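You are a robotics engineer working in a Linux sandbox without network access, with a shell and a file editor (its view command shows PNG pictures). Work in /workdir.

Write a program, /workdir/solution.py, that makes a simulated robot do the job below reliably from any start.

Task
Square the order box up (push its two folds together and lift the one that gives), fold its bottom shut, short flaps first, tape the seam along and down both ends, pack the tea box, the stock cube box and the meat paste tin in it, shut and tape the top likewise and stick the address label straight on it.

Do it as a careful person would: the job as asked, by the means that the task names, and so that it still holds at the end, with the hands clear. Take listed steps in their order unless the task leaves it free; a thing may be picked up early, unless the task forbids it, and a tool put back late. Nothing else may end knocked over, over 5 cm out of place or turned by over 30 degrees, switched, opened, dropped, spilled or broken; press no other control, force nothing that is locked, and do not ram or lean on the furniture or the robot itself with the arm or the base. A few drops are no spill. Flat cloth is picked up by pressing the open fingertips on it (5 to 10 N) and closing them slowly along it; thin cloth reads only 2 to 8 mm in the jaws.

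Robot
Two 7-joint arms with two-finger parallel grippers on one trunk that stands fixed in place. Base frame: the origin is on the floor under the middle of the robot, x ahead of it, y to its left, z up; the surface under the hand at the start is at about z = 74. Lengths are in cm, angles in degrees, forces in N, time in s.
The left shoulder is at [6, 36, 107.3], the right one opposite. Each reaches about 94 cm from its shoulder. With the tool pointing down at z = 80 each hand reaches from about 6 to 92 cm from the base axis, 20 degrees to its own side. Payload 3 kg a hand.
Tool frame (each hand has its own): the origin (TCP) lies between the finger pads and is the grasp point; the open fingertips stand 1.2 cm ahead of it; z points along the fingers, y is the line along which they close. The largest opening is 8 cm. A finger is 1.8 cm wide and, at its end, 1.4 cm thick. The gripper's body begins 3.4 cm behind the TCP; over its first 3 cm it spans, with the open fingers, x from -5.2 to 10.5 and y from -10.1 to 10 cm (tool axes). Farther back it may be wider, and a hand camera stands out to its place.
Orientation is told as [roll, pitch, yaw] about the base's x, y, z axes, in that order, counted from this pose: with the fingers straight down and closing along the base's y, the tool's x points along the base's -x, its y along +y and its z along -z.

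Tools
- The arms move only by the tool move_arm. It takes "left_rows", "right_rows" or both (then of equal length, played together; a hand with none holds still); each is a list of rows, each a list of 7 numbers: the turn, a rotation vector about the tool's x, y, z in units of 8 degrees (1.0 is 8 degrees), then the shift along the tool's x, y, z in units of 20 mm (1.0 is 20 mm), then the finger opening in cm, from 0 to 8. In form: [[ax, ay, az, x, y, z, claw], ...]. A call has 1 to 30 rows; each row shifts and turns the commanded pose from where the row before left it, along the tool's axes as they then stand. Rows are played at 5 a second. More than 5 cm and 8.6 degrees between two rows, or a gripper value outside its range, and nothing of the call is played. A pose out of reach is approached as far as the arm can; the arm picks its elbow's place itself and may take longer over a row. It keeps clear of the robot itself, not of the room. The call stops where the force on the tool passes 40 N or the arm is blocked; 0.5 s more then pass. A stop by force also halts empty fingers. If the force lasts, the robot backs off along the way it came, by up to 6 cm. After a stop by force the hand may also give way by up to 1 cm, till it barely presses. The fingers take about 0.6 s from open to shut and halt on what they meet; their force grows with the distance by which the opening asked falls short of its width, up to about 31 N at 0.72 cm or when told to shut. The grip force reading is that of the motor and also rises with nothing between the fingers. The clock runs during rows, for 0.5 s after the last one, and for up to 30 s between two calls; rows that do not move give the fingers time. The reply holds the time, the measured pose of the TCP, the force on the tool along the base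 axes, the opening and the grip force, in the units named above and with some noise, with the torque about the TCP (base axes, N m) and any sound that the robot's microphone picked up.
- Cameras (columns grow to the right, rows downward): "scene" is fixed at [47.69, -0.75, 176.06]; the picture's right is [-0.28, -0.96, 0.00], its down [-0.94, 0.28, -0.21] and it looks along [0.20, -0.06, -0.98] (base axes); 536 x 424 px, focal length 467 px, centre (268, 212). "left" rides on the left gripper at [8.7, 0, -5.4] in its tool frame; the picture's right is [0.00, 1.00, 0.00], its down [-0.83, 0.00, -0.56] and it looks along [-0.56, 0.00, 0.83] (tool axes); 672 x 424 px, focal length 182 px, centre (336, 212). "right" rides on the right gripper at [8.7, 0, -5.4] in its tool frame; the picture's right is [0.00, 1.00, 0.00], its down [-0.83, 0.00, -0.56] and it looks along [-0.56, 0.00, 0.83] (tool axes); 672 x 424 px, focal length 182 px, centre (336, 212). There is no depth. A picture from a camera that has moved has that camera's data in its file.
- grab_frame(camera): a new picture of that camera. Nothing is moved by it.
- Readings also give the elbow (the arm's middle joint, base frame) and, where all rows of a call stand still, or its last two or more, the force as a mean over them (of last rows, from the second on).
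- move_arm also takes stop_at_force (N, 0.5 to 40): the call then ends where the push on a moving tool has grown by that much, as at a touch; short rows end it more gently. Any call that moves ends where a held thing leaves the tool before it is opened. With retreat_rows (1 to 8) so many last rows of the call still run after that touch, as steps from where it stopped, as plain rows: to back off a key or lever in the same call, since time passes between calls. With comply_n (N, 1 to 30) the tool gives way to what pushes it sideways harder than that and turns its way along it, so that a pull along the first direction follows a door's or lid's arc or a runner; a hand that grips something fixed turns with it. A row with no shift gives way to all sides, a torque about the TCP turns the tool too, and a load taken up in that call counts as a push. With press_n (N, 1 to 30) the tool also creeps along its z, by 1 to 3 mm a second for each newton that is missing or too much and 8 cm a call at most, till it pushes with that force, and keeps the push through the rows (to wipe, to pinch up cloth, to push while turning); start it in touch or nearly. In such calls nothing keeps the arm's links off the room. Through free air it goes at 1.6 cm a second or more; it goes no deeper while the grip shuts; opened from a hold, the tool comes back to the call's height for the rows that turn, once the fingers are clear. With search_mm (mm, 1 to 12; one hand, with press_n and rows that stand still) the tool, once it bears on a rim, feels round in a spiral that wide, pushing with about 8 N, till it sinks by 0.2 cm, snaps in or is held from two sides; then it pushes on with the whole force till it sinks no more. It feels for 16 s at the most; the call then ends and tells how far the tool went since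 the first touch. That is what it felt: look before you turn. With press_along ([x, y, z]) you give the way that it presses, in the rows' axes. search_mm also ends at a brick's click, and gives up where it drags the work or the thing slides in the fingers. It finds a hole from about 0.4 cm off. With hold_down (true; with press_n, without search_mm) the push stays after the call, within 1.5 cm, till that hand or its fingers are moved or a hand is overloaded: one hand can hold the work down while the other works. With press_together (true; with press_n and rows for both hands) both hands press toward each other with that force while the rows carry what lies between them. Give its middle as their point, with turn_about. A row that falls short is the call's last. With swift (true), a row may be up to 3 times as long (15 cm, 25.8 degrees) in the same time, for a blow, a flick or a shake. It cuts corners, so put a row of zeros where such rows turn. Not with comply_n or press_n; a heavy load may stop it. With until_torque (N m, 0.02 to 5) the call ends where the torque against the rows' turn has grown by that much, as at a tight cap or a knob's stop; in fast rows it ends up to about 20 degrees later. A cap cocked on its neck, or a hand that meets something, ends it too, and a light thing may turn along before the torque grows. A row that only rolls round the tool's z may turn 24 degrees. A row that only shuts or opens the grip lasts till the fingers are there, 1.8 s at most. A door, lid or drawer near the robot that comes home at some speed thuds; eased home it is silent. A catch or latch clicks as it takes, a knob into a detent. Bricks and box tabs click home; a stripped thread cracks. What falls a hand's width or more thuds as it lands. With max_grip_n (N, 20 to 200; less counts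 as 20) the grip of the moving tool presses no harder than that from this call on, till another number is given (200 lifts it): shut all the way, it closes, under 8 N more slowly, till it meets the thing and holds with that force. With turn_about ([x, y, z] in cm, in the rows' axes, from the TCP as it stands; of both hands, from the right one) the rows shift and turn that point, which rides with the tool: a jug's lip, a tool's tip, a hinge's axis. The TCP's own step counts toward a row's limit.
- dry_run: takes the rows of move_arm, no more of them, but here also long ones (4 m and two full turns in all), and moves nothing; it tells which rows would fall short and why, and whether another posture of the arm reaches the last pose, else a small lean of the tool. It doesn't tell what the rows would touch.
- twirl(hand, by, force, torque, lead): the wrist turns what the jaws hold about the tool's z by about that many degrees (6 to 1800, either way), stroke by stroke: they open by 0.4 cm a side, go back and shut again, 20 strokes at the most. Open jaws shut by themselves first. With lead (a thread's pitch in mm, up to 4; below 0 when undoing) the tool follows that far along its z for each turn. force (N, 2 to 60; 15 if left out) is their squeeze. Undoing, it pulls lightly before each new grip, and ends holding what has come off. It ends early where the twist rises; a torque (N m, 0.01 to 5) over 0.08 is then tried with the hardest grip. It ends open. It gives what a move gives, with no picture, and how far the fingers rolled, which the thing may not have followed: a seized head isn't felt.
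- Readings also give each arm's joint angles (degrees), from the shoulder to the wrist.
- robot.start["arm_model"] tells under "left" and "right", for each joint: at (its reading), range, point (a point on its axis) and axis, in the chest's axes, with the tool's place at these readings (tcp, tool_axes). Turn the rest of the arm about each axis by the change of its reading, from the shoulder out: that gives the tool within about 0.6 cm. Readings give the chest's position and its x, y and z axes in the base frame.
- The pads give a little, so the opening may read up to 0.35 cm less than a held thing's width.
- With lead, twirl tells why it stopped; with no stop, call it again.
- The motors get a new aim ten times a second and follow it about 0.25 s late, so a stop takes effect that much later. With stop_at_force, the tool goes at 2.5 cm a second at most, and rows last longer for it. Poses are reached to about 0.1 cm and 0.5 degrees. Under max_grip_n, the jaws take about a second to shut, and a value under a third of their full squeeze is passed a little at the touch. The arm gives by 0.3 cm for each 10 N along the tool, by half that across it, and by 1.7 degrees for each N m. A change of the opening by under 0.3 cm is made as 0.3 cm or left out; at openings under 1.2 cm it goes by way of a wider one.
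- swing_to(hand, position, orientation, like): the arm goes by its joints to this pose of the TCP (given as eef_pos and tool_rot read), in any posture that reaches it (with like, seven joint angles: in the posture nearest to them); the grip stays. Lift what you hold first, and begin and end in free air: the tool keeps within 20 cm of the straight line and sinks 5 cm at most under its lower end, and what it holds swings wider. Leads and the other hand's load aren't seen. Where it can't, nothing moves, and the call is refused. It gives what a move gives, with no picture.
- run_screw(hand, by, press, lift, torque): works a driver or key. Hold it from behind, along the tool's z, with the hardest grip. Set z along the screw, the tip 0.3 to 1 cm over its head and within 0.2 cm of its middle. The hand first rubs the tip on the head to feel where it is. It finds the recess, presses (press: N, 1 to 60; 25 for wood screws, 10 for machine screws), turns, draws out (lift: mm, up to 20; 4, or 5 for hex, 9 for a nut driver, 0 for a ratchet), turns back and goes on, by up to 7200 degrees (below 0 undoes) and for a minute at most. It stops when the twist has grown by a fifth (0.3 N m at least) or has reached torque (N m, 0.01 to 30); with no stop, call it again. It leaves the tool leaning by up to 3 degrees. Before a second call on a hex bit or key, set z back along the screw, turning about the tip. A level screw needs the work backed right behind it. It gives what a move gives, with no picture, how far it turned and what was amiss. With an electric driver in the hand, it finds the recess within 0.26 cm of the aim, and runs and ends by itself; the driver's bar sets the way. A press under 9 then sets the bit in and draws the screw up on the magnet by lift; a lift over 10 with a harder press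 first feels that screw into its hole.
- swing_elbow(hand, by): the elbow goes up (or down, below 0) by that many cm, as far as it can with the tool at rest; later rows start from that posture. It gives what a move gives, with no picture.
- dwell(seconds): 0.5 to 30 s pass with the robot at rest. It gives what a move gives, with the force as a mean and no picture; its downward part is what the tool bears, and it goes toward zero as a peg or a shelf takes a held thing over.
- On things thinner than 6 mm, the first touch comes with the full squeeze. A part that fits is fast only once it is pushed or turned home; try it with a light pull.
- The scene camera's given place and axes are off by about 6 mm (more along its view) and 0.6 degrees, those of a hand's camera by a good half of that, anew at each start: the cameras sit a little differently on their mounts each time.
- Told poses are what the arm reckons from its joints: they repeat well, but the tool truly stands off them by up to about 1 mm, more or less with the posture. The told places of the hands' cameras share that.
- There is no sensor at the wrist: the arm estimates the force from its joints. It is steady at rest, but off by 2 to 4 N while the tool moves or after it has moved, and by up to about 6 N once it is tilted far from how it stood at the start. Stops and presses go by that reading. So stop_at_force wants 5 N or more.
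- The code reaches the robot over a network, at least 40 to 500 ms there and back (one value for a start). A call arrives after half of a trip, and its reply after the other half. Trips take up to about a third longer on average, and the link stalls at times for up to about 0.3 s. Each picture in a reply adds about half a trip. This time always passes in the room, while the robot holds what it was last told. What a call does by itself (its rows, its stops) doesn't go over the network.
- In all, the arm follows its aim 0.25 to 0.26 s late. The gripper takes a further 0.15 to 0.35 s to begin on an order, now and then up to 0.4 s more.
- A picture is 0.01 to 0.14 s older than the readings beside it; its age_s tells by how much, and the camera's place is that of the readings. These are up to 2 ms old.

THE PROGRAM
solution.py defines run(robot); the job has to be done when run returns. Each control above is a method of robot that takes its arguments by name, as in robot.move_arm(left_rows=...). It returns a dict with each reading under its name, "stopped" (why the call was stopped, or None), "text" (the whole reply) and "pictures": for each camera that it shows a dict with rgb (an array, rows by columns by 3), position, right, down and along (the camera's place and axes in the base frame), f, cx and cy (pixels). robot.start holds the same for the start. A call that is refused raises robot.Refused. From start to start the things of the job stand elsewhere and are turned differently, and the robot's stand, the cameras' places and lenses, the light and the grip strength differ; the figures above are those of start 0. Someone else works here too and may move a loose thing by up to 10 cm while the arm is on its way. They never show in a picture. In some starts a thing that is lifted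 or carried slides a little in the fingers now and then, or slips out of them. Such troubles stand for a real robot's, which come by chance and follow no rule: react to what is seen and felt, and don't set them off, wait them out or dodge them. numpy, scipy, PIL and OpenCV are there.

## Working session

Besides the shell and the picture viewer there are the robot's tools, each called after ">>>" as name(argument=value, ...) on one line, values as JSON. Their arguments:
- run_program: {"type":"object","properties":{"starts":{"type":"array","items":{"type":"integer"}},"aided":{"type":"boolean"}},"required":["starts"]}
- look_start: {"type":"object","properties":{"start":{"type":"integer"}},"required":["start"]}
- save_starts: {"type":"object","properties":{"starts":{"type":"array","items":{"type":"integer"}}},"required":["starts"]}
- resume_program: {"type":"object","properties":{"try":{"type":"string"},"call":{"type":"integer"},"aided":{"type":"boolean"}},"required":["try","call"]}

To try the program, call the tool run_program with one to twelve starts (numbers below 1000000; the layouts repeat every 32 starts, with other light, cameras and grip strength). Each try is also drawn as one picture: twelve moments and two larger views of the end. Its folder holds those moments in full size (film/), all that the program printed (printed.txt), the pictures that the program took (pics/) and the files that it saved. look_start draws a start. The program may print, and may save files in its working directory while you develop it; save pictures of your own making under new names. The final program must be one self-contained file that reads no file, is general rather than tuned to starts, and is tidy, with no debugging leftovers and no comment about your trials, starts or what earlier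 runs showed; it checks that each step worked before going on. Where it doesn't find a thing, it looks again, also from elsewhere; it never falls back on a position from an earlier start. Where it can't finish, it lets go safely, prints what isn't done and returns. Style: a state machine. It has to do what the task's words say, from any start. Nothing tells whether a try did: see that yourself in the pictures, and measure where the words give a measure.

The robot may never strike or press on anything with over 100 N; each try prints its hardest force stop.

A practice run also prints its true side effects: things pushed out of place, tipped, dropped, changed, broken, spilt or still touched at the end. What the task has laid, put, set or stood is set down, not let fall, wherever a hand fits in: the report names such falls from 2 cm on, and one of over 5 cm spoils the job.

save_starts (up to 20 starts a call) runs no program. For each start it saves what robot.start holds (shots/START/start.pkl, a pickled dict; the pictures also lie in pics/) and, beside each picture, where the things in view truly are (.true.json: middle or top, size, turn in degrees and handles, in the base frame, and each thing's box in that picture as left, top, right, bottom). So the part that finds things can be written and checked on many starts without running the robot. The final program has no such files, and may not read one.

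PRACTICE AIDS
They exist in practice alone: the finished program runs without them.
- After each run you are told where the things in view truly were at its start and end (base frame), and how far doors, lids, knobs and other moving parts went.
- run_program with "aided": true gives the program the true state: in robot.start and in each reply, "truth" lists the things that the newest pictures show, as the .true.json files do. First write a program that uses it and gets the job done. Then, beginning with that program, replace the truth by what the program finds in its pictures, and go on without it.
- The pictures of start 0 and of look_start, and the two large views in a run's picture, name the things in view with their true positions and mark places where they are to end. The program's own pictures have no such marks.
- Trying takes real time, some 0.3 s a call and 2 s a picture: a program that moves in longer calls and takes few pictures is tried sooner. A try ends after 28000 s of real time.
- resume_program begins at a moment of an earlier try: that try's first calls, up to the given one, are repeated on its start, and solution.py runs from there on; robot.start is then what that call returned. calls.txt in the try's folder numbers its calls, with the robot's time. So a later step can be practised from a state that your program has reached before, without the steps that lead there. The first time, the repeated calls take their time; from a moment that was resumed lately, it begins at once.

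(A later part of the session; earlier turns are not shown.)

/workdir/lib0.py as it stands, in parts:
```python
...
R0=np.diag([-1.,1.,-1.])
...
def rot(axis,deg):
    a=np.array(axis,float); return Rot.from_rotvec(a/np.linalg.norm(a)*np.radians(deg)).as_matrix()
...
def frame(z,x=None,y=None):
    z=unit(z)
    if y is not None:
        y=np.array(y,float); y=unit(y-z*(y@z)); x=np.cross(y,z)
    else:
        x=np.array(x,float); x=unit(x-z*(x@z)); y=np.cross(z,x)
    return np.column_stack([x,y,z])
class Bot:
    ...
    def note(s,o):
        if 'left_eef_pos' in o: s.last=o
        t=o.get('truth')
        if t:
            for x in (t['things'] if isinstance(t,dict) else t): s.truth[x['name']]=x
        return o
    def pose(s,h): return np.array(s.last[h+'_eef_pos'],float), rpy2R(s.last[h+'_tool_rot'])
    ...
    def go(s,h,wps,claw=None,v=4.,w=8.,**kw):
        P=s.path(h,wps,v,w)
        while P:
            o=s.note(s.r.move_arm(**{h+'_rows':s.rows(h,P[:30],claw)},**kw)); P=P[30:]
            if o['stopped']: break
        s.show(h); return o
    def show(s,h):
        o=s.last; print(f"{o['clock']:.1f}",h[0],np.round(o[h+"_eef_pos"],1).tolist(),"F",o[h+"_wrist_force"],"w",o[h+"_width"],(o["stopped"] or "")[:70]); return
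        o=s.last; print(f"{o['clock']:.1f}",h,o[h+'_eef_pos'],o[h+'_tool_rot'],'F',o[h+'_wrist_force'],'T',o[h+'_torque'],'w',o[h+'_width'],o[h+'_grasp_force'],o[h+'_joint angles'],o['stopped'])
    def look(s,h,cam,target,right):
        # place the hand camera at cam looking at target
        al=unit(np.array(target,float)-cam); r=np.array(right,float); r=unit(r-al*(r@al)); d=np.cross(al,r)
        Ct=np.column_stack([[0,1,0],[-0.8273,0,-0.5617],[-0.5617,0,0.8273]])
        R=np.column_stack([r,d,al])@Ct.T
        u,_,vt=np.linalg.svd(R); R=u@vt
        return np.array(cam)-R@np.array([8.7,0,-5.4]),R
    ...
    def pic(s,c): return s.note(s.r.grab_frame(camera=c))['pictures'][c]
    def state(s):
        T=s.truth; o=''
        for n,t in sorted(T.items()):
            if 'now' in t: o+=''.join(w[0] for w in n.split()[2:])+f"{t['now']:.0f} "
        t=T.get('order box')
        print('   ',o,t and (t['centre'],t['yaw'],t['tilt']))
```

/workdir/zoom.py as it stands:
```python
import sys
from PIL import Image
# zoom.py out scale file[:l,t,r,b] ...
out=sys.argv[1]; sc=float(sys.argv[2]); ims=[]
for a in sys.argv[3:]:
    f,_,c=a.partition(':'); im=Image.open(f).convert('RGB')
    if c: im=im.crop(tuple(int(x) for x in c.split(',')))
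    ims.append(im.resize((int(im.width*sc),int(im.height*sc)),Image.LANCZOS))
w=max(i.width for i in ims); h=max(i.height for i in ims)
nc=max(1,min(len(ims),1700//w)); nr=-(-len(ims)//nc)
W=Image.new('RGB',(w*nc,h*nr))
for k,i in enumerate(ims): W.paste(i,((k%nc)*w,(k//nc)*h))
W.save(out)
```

>>> resume_program(try="runs/007_start2", call=17, aided=true)

```text
start 2: the program ran to its end; ended at 46 s after 12 calls; force stops 0; side effects: none; picture: runs/008_start2/film.png
truly, at the start (base frame, cm): order box middle [66.0, 3.9, 74.2], turned -78.0 degrees; tea box middle [62.3, 26.2, 76.0], turned -25.0 degrees; order box inside top [61.6, 3.0, 82.8], turned -78.0 degrees; stock cube box middle [71.2, -34.9, 75.4], turned -179.0 degrees; meat paste tin middle [55.9, -30.9, 75.9], turned -151.0 degrees; address label middle [80.3, 27.4, 81.5], turned -104.0 degrees; order box left wall middle [65.3, 7.3, 74.9], turned to 2.0 degrees (shut 90.0, open 0.0); order box left bottom flap middle [56.5, 5.5, 74.9], turned to 0.0 degrees (shut 90.0, open 0.0); order box left top flap middle [74.1, 9.1, 74.9], turned to 0.0 degrees (shut 90.0, open 0.0); order box back bottom flap middle [60.2, -14.7, 75.2], turned to 0.0 degrees (shut 90.0, open 0.0); order box right bottom flap middle [61.3, -18.0, 74.5], turned to -0.0 degrees (shut 90.0, open 0.0); label feeder middle [82.8, 26.7, 77.7], turned -104.0 degrees; order box back wall middle [69.4, -12.8, 75.2], turned to 178.0 degrees (shut 90.0, open 0.0); order box front bottom flap middle [56.8, 2.0, 74.2], turned to 0.0 degrees (shut 90.0, open 0.0); order box right wall middle [70.1, -16.2, 74.5], turned to 2.0 degrees (shut 90.0, open 0.0); order box front top flap middle [75.2, 5.7, 74.2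], turned to 0.0 degrees (shut 90.0, open 0.0)
truly, at the end (base frame, cm): order box middle [66.1, 3.9, 74.2], turned -78.0 degrees; tea box middle [62.3, 26.2, 76.0], turned -25.0 degrees; order box inside top [61.7, 3.0, 82.9], turned -78.0 degrees; stock cube box middle [71.2, -34.9, 75.4], turned -179.0 degrees; meat paste tin middle [55.9, -30.9, 75.9], turned -151.0 degrees; address label middle [80.3, 27.4, 81.5], turned -104.0 degrees; order box left wall middle [65.3, 7.5, 75.9], turned to 9.2 degrees (shut 90.0, open 0.0); order box left top flap middle [74.1, 9.4, 75.9], turned to -0.0 degrees (shut 90.0, open 0.0); order box left bottom flap middle [56.5, 5.6, 75.9], turned to -0.0 degrees (shut 90.0, open 0.0); order box front top flap middle [75.3, 5.9, 74.2], turned to -0.0 degrees (shut 90.0, open 0.0); order box front bottom flap middle [56.9, 2.0, 74.2], turned to 0.1 degrees (shut 90.0, open 0.0); order box right wall middle [70.4, -16.1, 75.5], turned to 9.2 degrees (shut 90.0, open 0.0); order box back wall middle [69.6, -12.5, 77.3], turned to 170.8 degrees (shut 90.0, open 0.0); order box right bottom flap middle [61.6, -17.9, 75.5], turned to -0.1 degrees (shut 90.0, open 0.0); order box right top flap middle [79.1, -14.2, 75.5], turned to -0.1 degrees (shut 90.0, open 0.0); order box back bottom flap middle [60.4, -14.4, 77.3], turned to 0.0 degrees (shut 90.0, open 0.0)
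truly, parts that move: order box left wall turns from 90 (shut) to 0 (open) degrees: 2 at the start, 2 to 47.2 on the way, 9.2 at the end; order box left bottom flap turns from 90 (shut) to 0 (open) degrees: 0 at the start, 0 to 0 on the way, -0 at the end; order box left top flap turns from 90 (shut) to 0 (open) degrees: 0 at the start, 0 to 0 on the way, -0 at the end; order box back bottom flap turns from 90 (shut) to 0 (open) degrees: 0 at the start, 0 to 0 on the way, 0 at the end; order box right bottom flap turns from 90 (shut) to 0 (open) degrees: -0 at the start, -0.1 to -0 on the way, -0.1 at the end; order box back wall turns from 90 (shut) to 0 (open) degrees: 178 at the start, 132.8 to 178 on the way, 170.8 at the end; order box front bottom flap turns from 90 (shut) to 0 (open) degrees: 0 at the start, 0 to 0.2 on the way, 0.1 at the end; order box right wall turns from 90 (shut) to 0 (open) degrees: 2 at the start, 2 to 47.2 on the way, 9.2 at the end
21.8 l [63.4, 17.1, 75.3] F [-0.6, 7.4, 0.5] w 4.02 
21.8 r [71.0, -19.9, 87.0] F [2.3, -7.8, 4.0] w 4.02 
    bbf0 bw133 fbf0 ftf0 lbf-0 ltf-0 lw47 rbf-0 rtf-0 rw47  ([66.1, 4.4, 74.2], -78.0, 0)
22.8 r [71.0, -20.2, 86.9] F [1.1, -3.2, 2.4] w 4.02 
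    bbf0 bw133 fbf0 ftf0 lbf-0 ltf-0 lw47 rbf-0 rtf-0 rw47  ([66.1, 4.2, 74.2], -78.0, 0)
23.9 r [71.2, -20.8, 86.8] F [0.1, -0.9, 0.6] w 4.02 
    bbf0 bw136 fbf0 ftf0 lbf-0 ltf-0 lw44 rbf-0 rtf-0 rw44  ([66.1, 4.0, 74.4], -78.0, 1)
25.3 r [71.3, -21.4, 87.0] F [0.5, -0.8, 1.7] w 4.02 
    bbf0 bw141 fbf0 ftf0 lbf-0 ltf-0 lw39 rbf-0 rtf-0 rw39  ([66.1, 4.0, 74.8], -78.0, 3)
26.3 r [71.4, -21.8, 87.0] F [0.2, -0.8, 1.2] w 4.02 
    bbf0 bw145 fbf0 ftf0 lbf-0 ltf-0 lw35 rbf-0 rtf-0 rw35  ([66.1, 4.0, 75.1], -78.0, 4)
27.5 r [71.5, -22.3, 87.0] F [1.4, -0.1, 0.8] w 4.02 
    bbf0 bw169 fbf0 ftf-0 lbf-0 ltf-0 lw11 rbf-0 rtf-0 rw11  ([66.1, 3.9, 74.2], -78.0, 0)
28.5 r [72.6, -27.6, 87.0] F [1.2, -0.5, 1.1] w 4.02 
    bbf0 bw171 fbf0 ftf-0 lbf-0 ltf-0 lw9 rbf-0 rtf-0 rw9  ([66.1, 3.9, 74.2], -78.0, 0)
    bbf0 bw171 fbf0 ftf-0 lbf-0 ltf-0 lw9 rbf-0 rtf-0 rw9  ([66.1, 3.9, 74.2], -78.0, 0)
    bbf0 bw171 fbf0 ftf-0 lbf-0 ltf-0 lw9 rbf-0 rtf-0 rw9  ([66.1, 3.9, 74.2], -78.0, 0)
    bbf0 bw171 fbf0 ftf-0 lbf-0 ltf-0 lw9 rbf-0 rtf-0 rw9  ([66.1, 3.9, 74.2], -78.0, 0)
```

View /workdir/v/a.png

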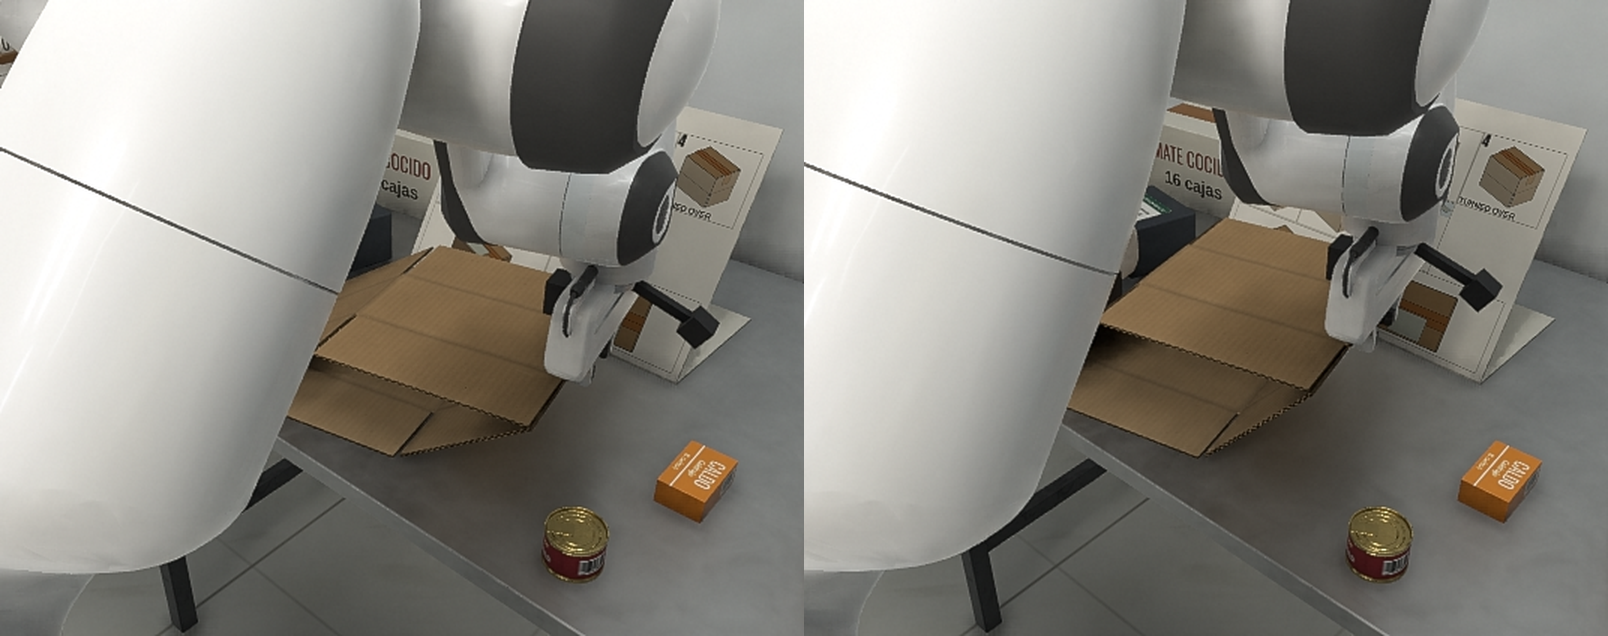

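```bash
cd /workdir; cat > vis.py <<'E'
import json,numpy as np,cv2
from PIL import Image
def load(f):
    f=f.replace('.png',''); d=json.load(open(f+'.json')); d={k:np.array(v) for k,v in d.items()}; d['rgb']=np.array(Image.open(f+'.png').convert('RGB')); return d
def proj(c,P):
    q=np.asarray(P,float)-c['position']; z=q@c['along']
    return np.stack([c['cx']+c['f']*(q@c['right'])/z,c['cy']+c['f']*(q@c['down'])/z],-1)
def ortho(c,o,a,b,ra,rb,s):
    A,B=np.meshgrid(np.arange(ra[0],ra[1],1/s),np.arange(rb[0],rb[1],1/s))
    P=np.array(o)+A[...,None]*np.array(a)+B[...,None]*np.array(b)
    uv=(proj(c,P)-.5).astype(np.float32)
    im=cv2.remap(c['rgb'],uv[...,0],uv[...,1],cv2.INTER_CUBIC)
    return im
def grid(im,ra,rb,s,step=2):
    im=im.copy(); ov=im.copy()
    for x in np.arange(np.ceil(ra[0]/step)*step,ra[1],step):
        k=int((x-ra[0])*s); cv2.line(ov,(k,0),(k,im.shape[0]),(0,255,255),1)
    for x in np.arange(np.ceil(rb[0]/step)*step,rb[1],step):
        k=int((x-rb[0])*s); cv2.line(ov,(0,k),(im.shape[1],k),(0,255,255),1)
    im=cv2.addWeighted(ov,.35,im,.65,0)
    for x in np.arange(np.ceil(ra[0]/step)*step,ra[1],step): cv2.putText(im,f'{x:g}',(int((x-ra[0])*s)+2,12),0,.4,(0,0,255))
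    for x in np.arange(np.ceil(rb[0]/step)*step,rb[1],step): cv2.putText(im,f'{x:g}',(2,int((x-rb[0])*s)-2),0,.4,(0,0,255))
    return im
E
python3 -c "
from vis import *
a=np.radians(13); g=np.array([np.cos(a),np.sin(a),0]); s=np.array([-g[1],g[0],0])
o=np.array([62.0,-59.7,0])
ims=[]
for f,z in [('runs/004_start0/pics/004_right',79.6),('runs/003_start0/pics/005_right',78.4),('runs/004_start0/pics/012_right',79.4)]:
    c=load(f); ims.append(grid(ortho(c,o+[0,0,z],g,s,(-9,27),(-5,9),36),(-9,27),(-5,9),36))
Image.fromarray(np.vstack(ims)).save('v/a.png')
"
```

```text
(no output)
```

View /workdir/v/a.png

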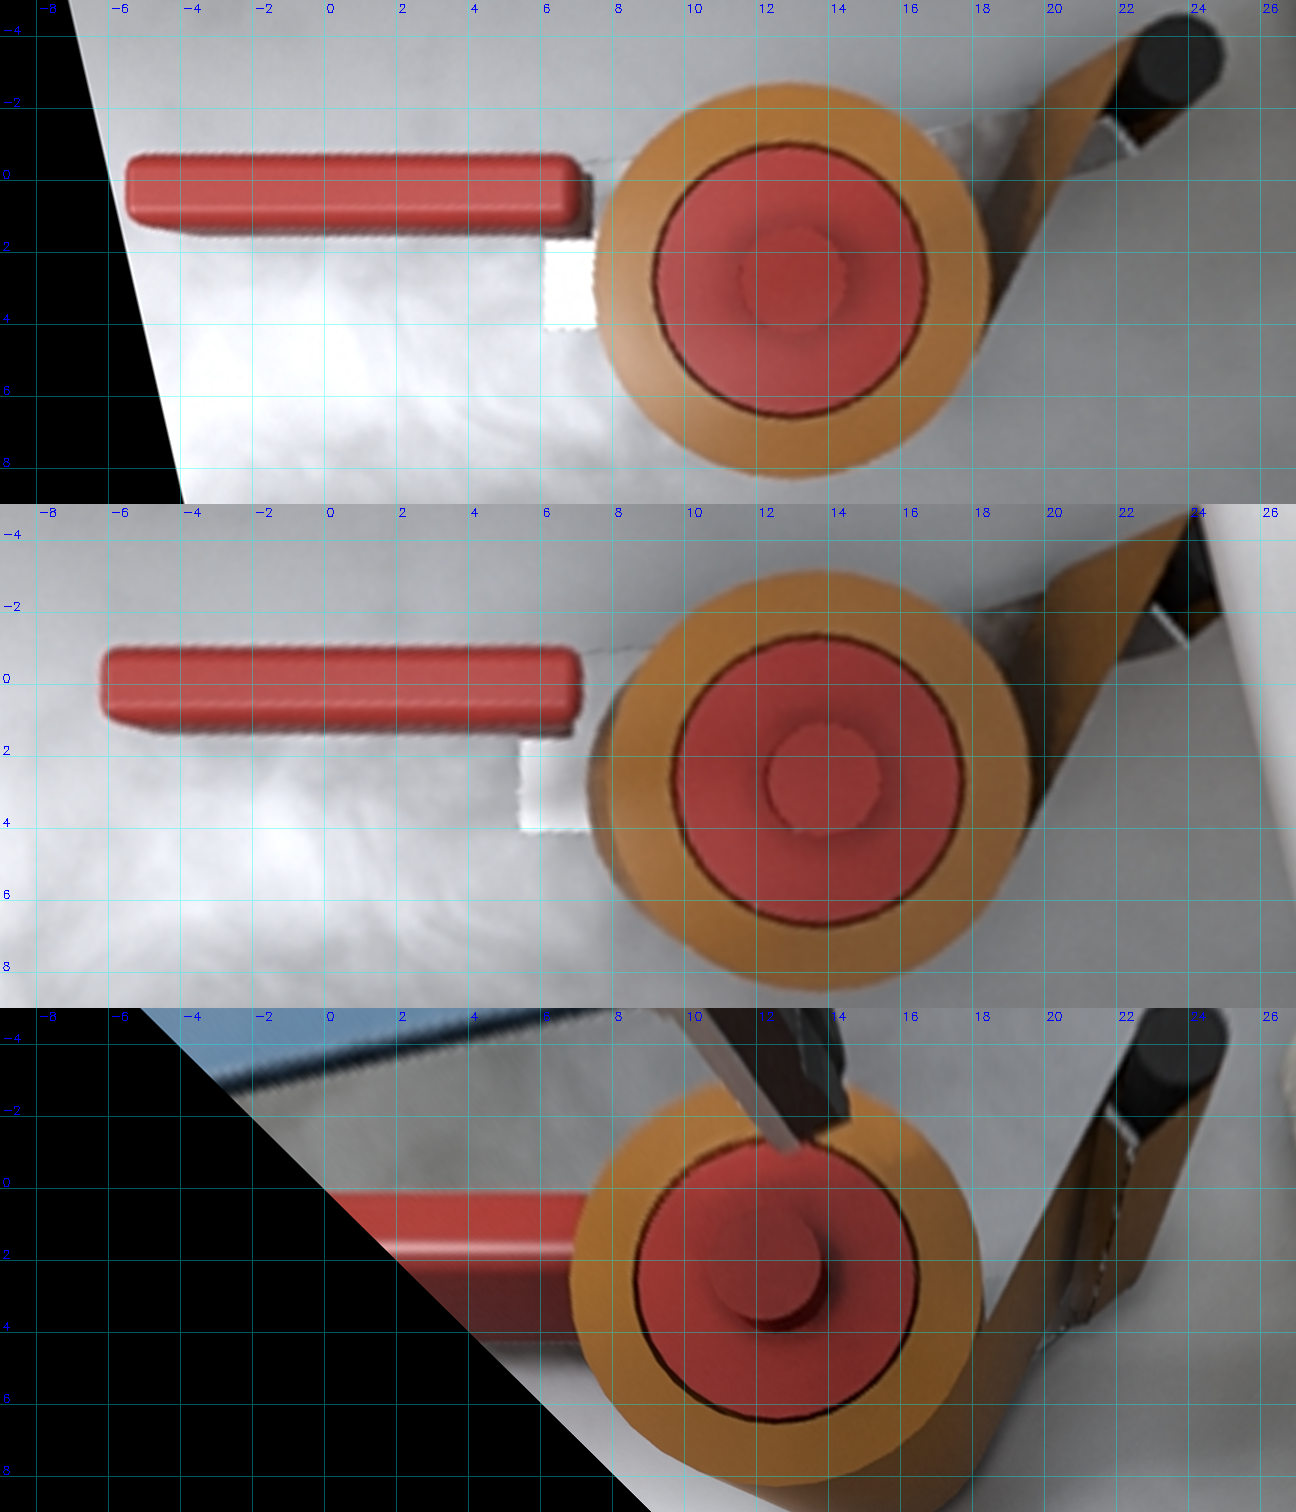

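```bash
cd /workdir; cat >> lib0.py <<'E'
    def grip(s,h,w,n=1,**kw):
        s.claw[h]=w; o=s.note(s.r.move_arm(**{h+'_rows':[[0,0,0,0,0,0,w]]*n},**kw)); s.show(h); return o
    def gun(s):
        t=s.truth['red tape gun']; p,R=s.pose('right')
        print('    gun',t['tilt'],'c',np.round(R.T@(np.array(t['centre'])-p),1),'h',np.round(R.T@(np.array(t['handles'][0])-p),1),'T',s.last['right_torque'],s.last['right_grasp_force'],np.round(s.last['right_joint angles']).astype(int))
Z=np.array([0,0,1.]); X=np.array([1.,0,0]); Y=np.array([0,1.,0])
E
cat lib0.py > solution.py; cat >> solution.py <<'E'
def run(robot):
    b=Bot(robot)
    b.go('right',[([62,-55,100],R0)]); b.pic('right')
    t=b.truth['red tape gun']; a=np.radians(t['yaw']); g=np.array([np.cos(a),np.sin(a),0])
    H=np.array(t['handles'][0]); P=H+4.5*g; R=frame(-Z,x=-g)
    b.go('right',[(P+8*Z,R),(P,R)],claw=5,v=2)
    b.grip('right',0,3); b.gun()
    b.go('right',[(P+10*Z,R)],v=1); b.gun(); b.pic('right')
    Rv=frame(Y,x=Z)
    b.go('right',[(P+28*Z,R),([70,-30,104],Rv)],v=3,w=5); b.gun()
    b.go('left',[b.look('left',np.array([66,10,90.]),[68,-20,80],[1,0,0])]); b.pic('left')
    tip=np.array([-19.2,-3.3,0])
    b.go('right',[(np.array([74,-20,78.5])-Rv@tip,Rv)],v=2); b.gun()
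    b.go('right',[(np.array([74,-20,75.5])-Rv@tip,Rv)],v=.3,stop_at_force=6); b.gun(); b.pic('left')
    p,_=b.pose('right'); p=p-.2*Z
    for k in range(0,5):
        b.go('right',[(p-X*3*k,Rv)],v=.5); b.gun(); b.state()
    b.pic('left'); print(b.last['text'])
E
```

```text
(no output)
```

>>> run_program(starts=[0], aided=true)

```text
start 0: the program ran to its end; ended at 36 s after 19 calls; force stops 0; side effects: order gun is still touched; picture: runs/009_start0/film.png
truly, at the start (base frame, cm): order box middle [66.7, -2.1, 74.2], turned -97.0 degrees; tea box middle [49.4, 14.7, 76.0], turned -91.0 degrees; order box inside top [62.3, -1.6, 82.8], turned -97.0 degrees; stock cube box middle [72.5, -39.1, 75.4], turned 44.0 degrees; meat paste tin middle [61.5, -39.3, 75.9], turned 168.0 degrees; address label middle [55.6, 28.2, 81.5], turned -74.0 degrees; label feeder middle [58.1, 28.9, 77.7], turned -74.0 degrees; order box left bottom flap middle [58.2, 2.5, 74.9], turned to 0.0 degrees (shut 90.0, open 0.0); order box back bottom flap middle [55.2, -17.8, 75.2], turned to 0.0 degrees (shut 90.0, open 0.0); order box back wall middle [64.5, -19.0, 75.2], turned to 178.0 degrees (shut 90.0, open 0.0); order box left wall middle [67.1, 1.3, 74.9], turned to 2.0 degrees (shut 90.0, open 0.0); order box front bottom flap middle [57.4, -0.9, 74.2], turned to 0.0 degrees (shut 90.0, open 0.0); order box back top flap middle [73.8, -20.2, 75.2], turned to 0.0 degrees (shut 90.0, open 0.0); order box left top flap middle [76.0, 0.2, 74.9], turned to 0.0 degrees (shut 90.0, open 0.0); order box front top flap middle [76.0, -3.4, 74.2], turned to 0.0 degrees (shut 90.0, open 0.0)
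truly, at the end (base frame, cm): tea box middle [49.4, 14.7, 76.0], turned -91.0 degrees; order box inside top [62.2, -1.9, 83.3], turned -97.0 degrees; stock cube box middle [72.5, -39.1, 75.4], turned 44.0 degrees; meat paste tin middle [61.5, -39.3, 75.9], turned 168.0 degrees; address label middle [55.6, 28.2, 81.5], turned -74.0 degrees; red tape gun middle [67.1, -20.0, 90.5], turned 139.0 degrees; order box left wall middle [67.1, 1.3, 75.4], turned to 2.0 degrees (shut 90.0, open 0.0); order box left bottom flap middle [58.2, 2.5, 75.4], turned to -0.0 degrees (shut 90.0, open 0.0); order box left top flap middle [76.0, 0.1, 75.4], turned to -0.0 degrees (shut 90.0, open 0.0); order box front bottom flap middle [57.4, -1.0, 74.6], turned to 0.0 degrees (shut 90.0, open 0.0); order box front top flap middle [76.0, -3.4, 74.6], turned to 0.0 degrees (shut 90.0, open 0.0); order box back wall middle [64.5, -19.0, 75.0], turned to 178.0 degrees (shut 90.0, open 0.0); order box back top flap middle [73.8, -20.2, 75.0], turned to 0.4 degrees (shut 90.0, open 0.0); order box back bottom flap middle [55.2, -17.8, 75.0], turned to 0.0 degrees (shut 90.0, open 0.0); label feeder middle [58.1, 28.9, 77.7], turned -74.0 degrees; order box leaflet middle [101.3, -18.5, 87.3], turned -94.0 degrees
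truly, parts that move: order box left bottom flap turns from 90 (shut) to 0 (open) degrees: 0 at the start, 0 to 0 on the way, -0 at the end; order box back bottom flap turns from 90 (shut) to 0 (open) degrees: 0 at the start, 0 to 0 on the way, 0 at the end; order box back wall turns from 90 (shut) to 0 (open) degrees: 178 at the start, 178 to 178 on the way, 178 at the end; order box left wall turns from 90 (shut) to 0 (open) degrees: 2 at the start, 2 to 2 on the way, 2 at the end; order box front bottom flap turns from 90 (shut) to 0 (open) degrees: 0 at the start, 0 to 0 on the way, 0 at the end; order box back top flap turns from 90 (shut) to 0 (open) degrees: 0 at the start, 0 to 0.4 on the way, 0.4 at the end; order box left top flap turns from 90 (shut) to 0 (open) degrees: 0 at the start, 0 to 0 on the way, -0 at the end; order box front top flap turns from 90 (shut) to 0 (open) degrees: 0 at the start, 0 to 0 on the way, 0 at the end
 0.1] T [0.16, -0.06, 0.08] 31.4 [-19  35   6  96  78  98  49]
21.4 l [66.6, -0.2, 91.0] F [0.9, 2.2, -0.4] w 8.01 
23.6 r [77.2, -20.0, 97.7] F [-1.2, 5.7, -4.3] w 2.21 
    gun 90 c [-4.9  1.8  0.1] h [4.5 0.1 0.1] T [0.0, 0.04, 0.08] 30.9 [-10  50   8  79  82  89  51]
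26.3 r [77.4, -20.0, 95.4] F [-1.0, 5.8, -3.6] w 2.21 stopped in row 10 (right hand): the force on the tool changed by as mu
    gun 90 c [-4.9  1.7  0. ] h [4.5 0.  0. ] T [0.04, 0.23, 0.14] 30.7 [-10  54   8  77  82  89  50]
27.4 r [77.4, -20.0, 95.4] F [-0.4, 5.4, 0.9] w 2.21 
    gun 90 c [-4.9  1.7  0. ] h [4.5 0.  0. ] T [-0.01, 0.27, 0.16] 31.4 [-10  54   8  77  82  90  50]
    bbf0 btf0 bw178 fbf0 ftf0 lbf-0 ltf-0 lw2 rbf-0 rtf0 rw2  ([66.7, -2.1, 74.2], -97.0, 0)
29.4 r [74.3, -19.9, 95.4] F [2.1, 4.2, 4.3] w 2.21 
    gun 90 c [-4.9  1.8  0. ] h [4.5 0.1 0.1] T [0.31, 0.25, 0.47] 31.0 [-11  48   9  86  82  89  46]
    bbf0 btf0 bw178 fbf0 ftf0 lbf-0 ltf-0 lw2 rbf-0 rtf0 rw2  ([66.7, -2.1, 74.2], -97.0, 0)
31.2 r [71.4, -20.0, 95.4] F [3.2, 4.7, 8.6] w 2.21 
    gun 90 c [-4.9  1.8  0.1] h [ 4.5 -0.   0.1] T [0.29, 0.27, 0.45] 31.1 [-12  44   9  94  83  89  42]
    bbf0 btf0 bw178 fbf0 ftf0 lbf-0 ltf-0 lw2 rbf-0 rtf0 rw2  ([66.7, -2.1, 74.2], -97.0, 0)
33.3 r [68.4, -20.0, 95.4] F [3.8, 5.0, 14.6] w 2.21 
    gun 90 c [-4.9  1.7  0.1] h [4.5 0.  0. ] T [0.26, 0.34, 0.38] 31.3 [-12  39   9 102  82  88  39]
    bbf0 btf0 bw178 fbf0 ftf0 lbf-0 ltf-0 lw2 rbf-0 rtf0 rw2  ([66.7, -2.1, 74.2], -97.0, 0)
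35.4 r [65.4, -20.0, 95.3] F [4.3, 4.4, 19.1] w 2.21 
    gun 90 c [-4.8  1.7  0. ] h [ 4.5 -0.   0.1] T [0.1, 0.41, 0.56] 30.6 [-13  36   9 108  82  89  37]
    bbf0 btf0 bw178 fbf0 ftf0 lbf-0 ltf-0 lw2 rbf-0 rtf0 rw2  ([66.7, -2.1, 74.2], -97.0, 0)
clock: 35.4
left_eef_pos: [66.54, -0.19, 91.03]
left_tool_rot: [1.7, -37.7, -87.7]
left_wrist_force: [0.9, 1.5, -0.7]
left_torque: [-0.23, 0.0, 0.03]
left_width: 8.01
left_grasp_force: 0.0
left_joint angles: [-1.6, 36.9, 32.5, 104.6, 31.3, 28.0, -90.7]
left_elbow: [30.61, 32.21, 128.4]
right_eef_pos: [65.41, -20.05, 95.33]
right_tool_rot: [-130.4, 89.7, 139.8]
right_wrist_force: [4.3, 4.4, 19.1]
right_torque: [0.1, 0.41, 0.56]
right_width: 2.21
right_grasp_force: 30.6
right_joint angles: [-13.0, 35.7, 9.1, 108.2, 82.3, 89.4, 37.0]
right_elbow: [30.7, -40.41, 128.19]
right joints allow a turn about the tool's z of: [80.0, -240.0]
chest position: [-0.03, 0.02, 107.3]
chest axes: [[1.0, 0.0, 0.0003], [0.0, 1.0, -0.0001], [-0.0003, 0.0001, 1.0]]
```

```bash
cd /workdir; head -14 runs/009_start0/printed.txt; P=runs/009_start0/pics; python3 zoom.py v/a.png 1.25 $(ls $P/*right.png | tail -1) $(ls $P/*left.png | tail -3)
```

```text
2.4 r [62.0, -55.0, 99.9] F [0.5, -1.4, -0.2] w 8.01 
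5.8 r [66.4, -58.7, 77.0] F [1.0, -0.6, 1.9] w 5.01 
7.5 r [66.4, -58.7, 77.0] F [-0.5, -0.7, 1.7] w 2.21 
    gun 0 c [-4.8  1.8  0.1] h [4.5 0.  0.1] T [0.36, 0.07, 0.18] 31.2 [-15  43  -5 103   6  34 -38]
10.1 r [66.4, -58.7, 86.8] F [1.6, -1.4, -4.1] w 2.21 
    gun 0 c [-4.8  1.7  0. ] h [ 4.5 -0.   0.1] T [-0.11, 0.36, 0.07] 30.9 [-15  32  -6 106   5  43 -37]
18.2 r [70.0, -30.0, 103.9] F [-1.2, 4.3, -5.9] w 2.21 
    gun 90 c [-4.8  1.8  0.1] h [ 4.5 -0.   0.1] T [0.16, -0.06, 0.08] 31.4 [-19  35   6  96  78  98  49]
21.4 l [66.6, -0.2, 91.0] F [0.9, 2.2, -0.4] w 8.01 
23.6 r [77.2, -20.0, 97.7] F [-1.2, 5.7, -4.3] w 2.21 
    gun 90 c [-4.9  1.8  0.1] h [4.5 0.1 0.1] T [0.0, 0.04, 0.08] 30.9 [-10  50   8  79  82  89  51]
26.3 r [77.4, -20.0, 95.4] F [-1.0, 5.8, -3.6] w 2.21 stopped in row 10 (right hand): the force on the tool changed by as mu
    gun 90 c [-4.9  1.7  0. ] h [4.5 0.  0. ] T [0.04, 0.23, 0.14] 30.7 [-10  54   8  77  82  89  50]
27.4 r [77.4, -20.0, 95.4] F [-0.4, 5.4, 0.9] w 2.21 
```

View /workdir/v/a.png

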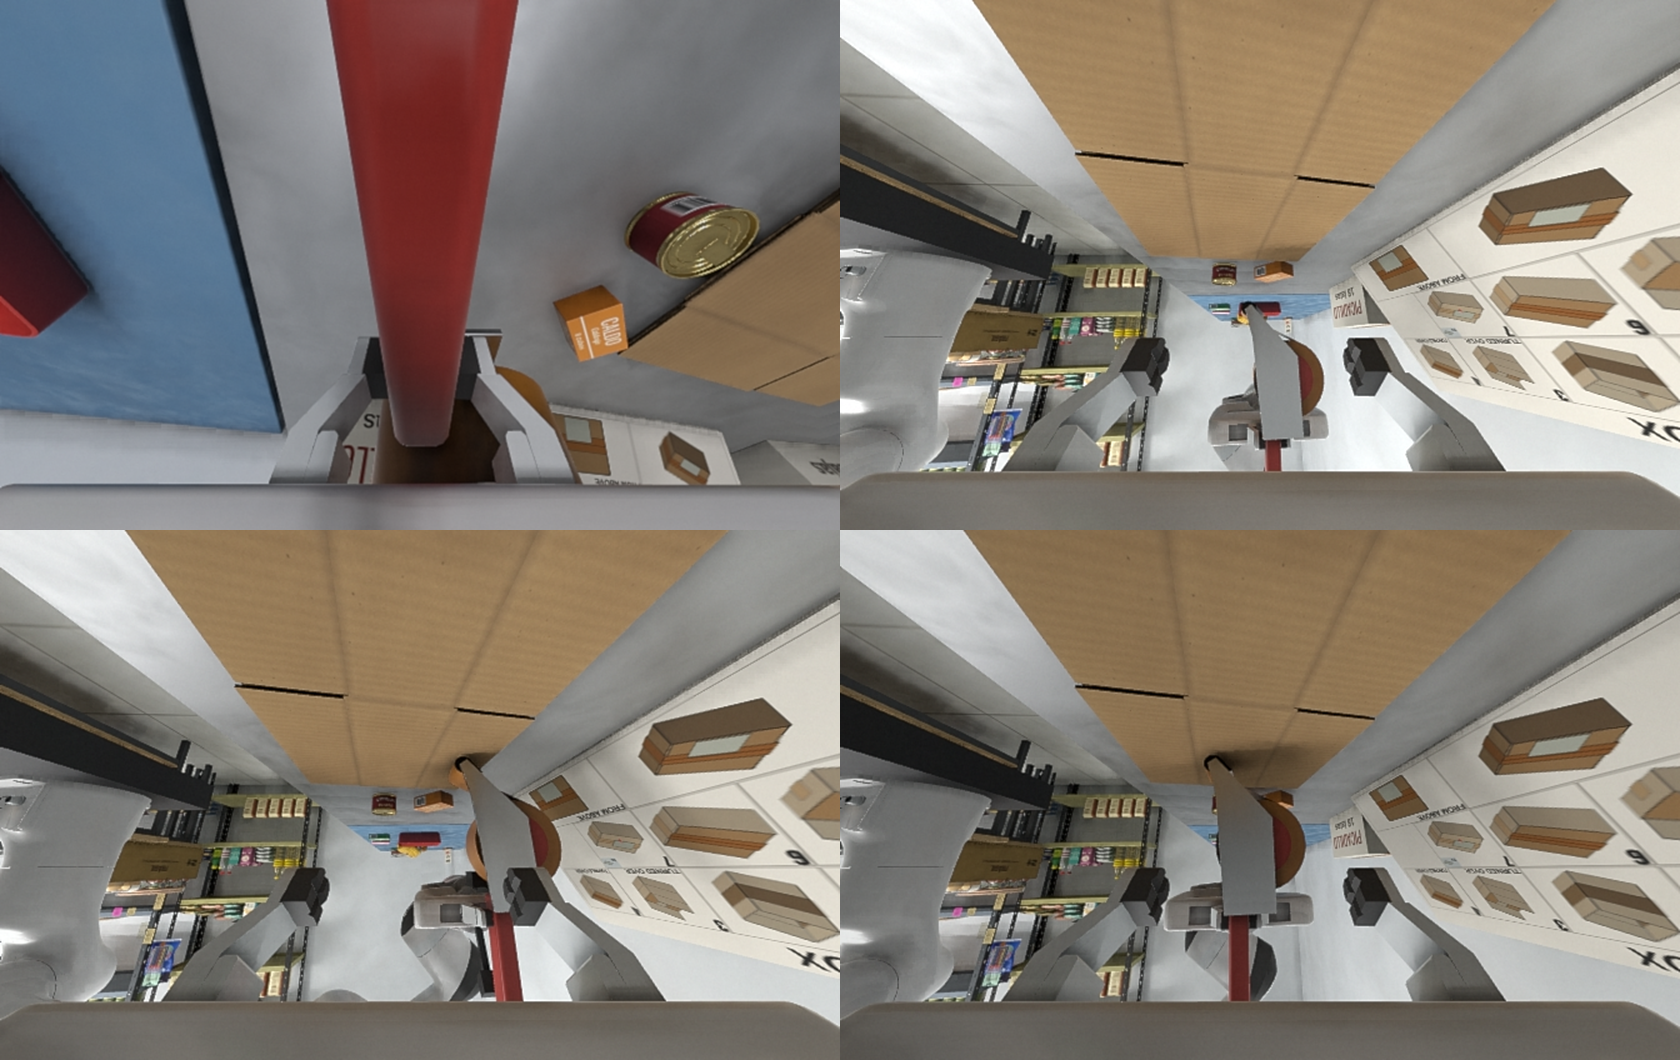

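```bash
cd /workdir; cat lib0.py > solution.py; cat >> solution.py <<'E'
def run(robot):
    b=Bot(robot); b.claw['right']=0
    b.go('left',[b.look('left',np.array([68,-4,90.]),[68,-20,76],[1,0,0])]); b.pic('left'); b.pic('scene')
    tip=np.array([-19.2,-3.3,0])
    p,R=b.pose('right'); c=p+R@tip+.3*Z
    b.go('right',[(c-R@tip,R)]); b.gun()
    for a in range(10,70,10):
        Q=rot(Y,a)@R
        b.go('right',[(c-rot(Y,k)@R@tip,rot(Y,k)@R) for k in np.arange(a-8,a+1,2)],stop_at_force=12); b.gun()
        if 'sound' in b.last['text'] or 'heard' in b.last['text']: print(b.last['text'][-200:])
        if a in(30,60): b.pic('left')
    p,R=b.pose('right')
    b.go('right',[(p+4*Z,R)],v=.5); b.gun(); b.pic('left'); b.state(); print(b.last.keys())
E
```

```text
(no output)
```

>>> resume_program(try="runs/009_start0", call=19, aided=true)

```text
start 0: the program ran to its end; ended at 52 s after 14 calls; force stops 0; side effects: order gun is still touched; picture: runs/010_start0/film.png
truly, at the start (base frame, cm): order box middle [66.7, -2.1, 74.2], turned -97.0 degrees; tea box middle [49.4, 14.7, 76.0], turned -91.0 degrees; order box inside top [62.3, -1.6, 82.8], turned -97.0 degrees; stock cube box middle [72.5, -39.1, 75.4], turned 44.0 degrees; meat paste tin middle [61.5, -39.3, 75.9], turned 168.0 degrees; address label middle [55.6, 28.2, 81.5], turned -74.0 degrees; label feeder middle [58.1, 28.9, 77.7], turned -74.0 degrees; order box left bottom flap middle [58.2, 2.5, 74.9], turned to 0.0 degrees (shut 90.0, open 0.0); order box back bottom flap middle [55.2, -17.8, 75.2], turned to 0.0 degrees (shut 90.0, open 0.0); order box back wall middle [64.5, -19.0, 75.2], turned to 178.0 degrees (shut 90.0, open 0.0); order box left wall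 middle [67.1, 1.3, 74.9], turned to 2.0 degrees (shut 90.0, open 0.0); order box front bottom flap middle [57.4, -0.9, 74.2], turned to 0.0 degrees (shut 90.0, open 0.0); order box back top flap middle [73.8, -20.2, 75.2], turned to 0.0 degrees (shut 90.0, open 0.0); order box left top flap middle [76.0, 0.2, 74.9], turned to 0.0 degrees (shut 90.0, open 0.0); order box front top flap middle [76.0, -3.4, 74.2], turned to 0.0 degrees (shut 90.0, open 0.0)
truly, at the end (base frame, cm): stock cube box middle [72.5, -39.1, 75.4], turned 44.0 degrees; meat paste tin middle [61.5, -39.3, 75.9], turned 168.0 degrees; address label middle [55.6, 28.2, 81.5], turned -74.0 degrees; red tape gun middle [76.2, -20.4, 87.8], turned 179.0 degrees; order box back wall middle [64.5, -19.0, 75.2], turned to 178.0 degrees (shut 90.0, open 0.0); order box back top flap middle [73.8, -20.2, 75.1], turned to 0.4 degrees (shut 90.0, open 0.0); order box back bottom flap middle [55.2, -17.8, 75.2], turned to 0.0 degrees (shut 90.0, open 0.0); order box front top flap middle [76.0, -3.3, 74.2], turned to 0.0 degrees (shut 90.0, open 0.0); order box left wall middle [67.1, 1.3, 74.9], turned to 2.0 degrees (shut 90.0, open 0.0); order box left top flap middle [76.0, 0.2, 74.9], turned to -0.0 degrees (shut 90.0, open 0.0); order box front bottom flap middle [57.4, -0.9, 74.2], turned to 0.0 degrees (shut 90.0, open 0.0); order box left bottom flap middle [58.2, 2.5, 74.9], turned to -0.0 degrees (shut 90.0, open 0.0); order box leaflet middle [101.3, -18.5, 87.3], turned -94.0 degrees; tin case middle [102.5, -55.0, 80.5], turned -93.0 degrees; label feeder middle [58.1, 28.9, 77.7], turned -74.0 degrees
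truly, parts that move: order box left bottom flap turns from 90 (shut) to 0 (open) degrees: 0 at the start, 0 to 0 on the way, -0 at the end; order box back bottom flap turns from 90 (shut) to 0 (open) degrees: 0 at the start, 0 to 0 on the way, 0 at the end; order box back wall turns from 90 (shut) to 0 (open) degrees: 178 at the start, 178 to 178 on the way, 178 at the end; order box left wall turns from 90 (shut) to 0 (open) degrees: 2 at the start, 2 to 2 on the way, 2 at the end; order box front bottom flap turns from 90 (shut) to 0 (open) degrees: 0 at the start, 0 to 0 on the way, 0 at the end; order box back top flap turns from 90 (shut) to 0 (open) degrees: 0 at the start, 0 to 0.4 on the way, 0.4 at the end; order box left top flap turns from 90 (shut) to 0 (open) degrees: 0 at the start, 0 to 0 on the way, -0 at the end; order box front top flap turns from 90 (shut) to 0 (open) degrees: 0 at the start, 0 to 0 on the way, 0 at the end
37.0 l [68.1, -13.6, 87.0] F [-0.8, 6.1, -0.5] w 8.01 
38.2 r [65.4, -20.4, 95.3] F [3.0, 0.5, 10.2] w 2.21 
    gun 91 c [-4.9  1.7  0.1] h [ 4.5  0.1 -0. ] T [0.14, 0.35, 0.11] 31.3 [-13  36   9 109  82  89  37]
40.2 r [68.5, -20.3, 94.3] F [-4.8, -1.1, 2.4] w 2.21 
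    gun 90 c [-4.8  1.7  0.1] h [ 4.5  0.1 -0. ] T [-0.18, 0.54, 0.19] 30.8 [-12  41   9 101  82  89  50]
42.5 r [71.9, -20.1, 93.2] F [-1.2, 3.5, -3.5] w 2.21 
    gun 91 c [-4.9  1.7  0. ] h [ 4.5  0.1 -0. ] T [-0.01, -0.08, -0.04] 31.2 [-12  47   9  92  82  89  61]
44.5 r [74.6, -20.4, 91.2] F [-1.0, 5.4, -2.8] w 2.21 
    gun 90 c [-4.8  1.7  0.1] h [ 4.5 -0.   0. ] T [-0.15, -0.01, 0.09] 30.8 [-11  54   8  83  81  89  74]
46.6 r [77.0, -20.4, 88.9] F [-1.0, 6.4, -3.1] w 2.21 
    gun 90 c [-4.8  1.7  0.1] h [ 4.5 -0.   0. ] T [-0.13, -0.03, 0.09] 31.3 [-10  60   8  74  81  89  86]
48.1 r [77.9, -20.4, 88.5] F [0.0, 5.0, -2.0] w 2.21 stopped in row 3 (right hand): the force on the tool changed by as muc
    gun 91 c [-4.8  1.8  0.1] h [4.5 0.1 0.1] T [-0.03, 0.01, 0.19] 30.7 [-10  63   8  70  81  90  92]
49.5 r [78.4, -20.5, 88.4] F [-1.0, 5.0, -1.1] w 2.21 stopped in row 1 (right hand): the force on the tool changed by as muc
    gun 91 c [-4.8  1.7  0.1] h [4.5 0.  0. ] T [0.02, 0.0, 0.05] 30.7 [-10  65   8  68  80  90  95]
51.9 r [78.4, -20.5, 92.4] F [-0.6, 4.8, -5.4] w 2.21 
    gun 91 c [-4.8  1.7  0.1] h [4.5 0.  0. ] T [0.04, -0.21, 0.08] 31.6 [-10  60   9  71  81  90  96]
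    bbf0 btf0 bw178 fbf0 ftf0 lbf-0 ltf-0 lw2  None
dict_keys(['stopped', 'text', 'clock', 'left_eef_pos', 'left_tool_rot', 'left_wrist_force', 'left_torque', 'left_width', 'left_grasp_force', 'left_joint angles', 'left_elbow', 'right_eef_pos', 'right_tool_rot', 'right_wrist_force', 'right_torque', 'right_width', 'right_grasp_force', 'right_joint angles', 'right_elbow', "right joints allow a turn about the tool's z of", 'chest position', 'chest axes', 'truth', 'pictures'])
```

```bash
cd /workdir; P=$(ls -d runs/* | tail -1)/pics; python3 zoom.py v/a.png 2.8 $(ls $P/*left.png | tail -4| sed 's/$/:186,130,486,350/')
```

```text
(no output)
```

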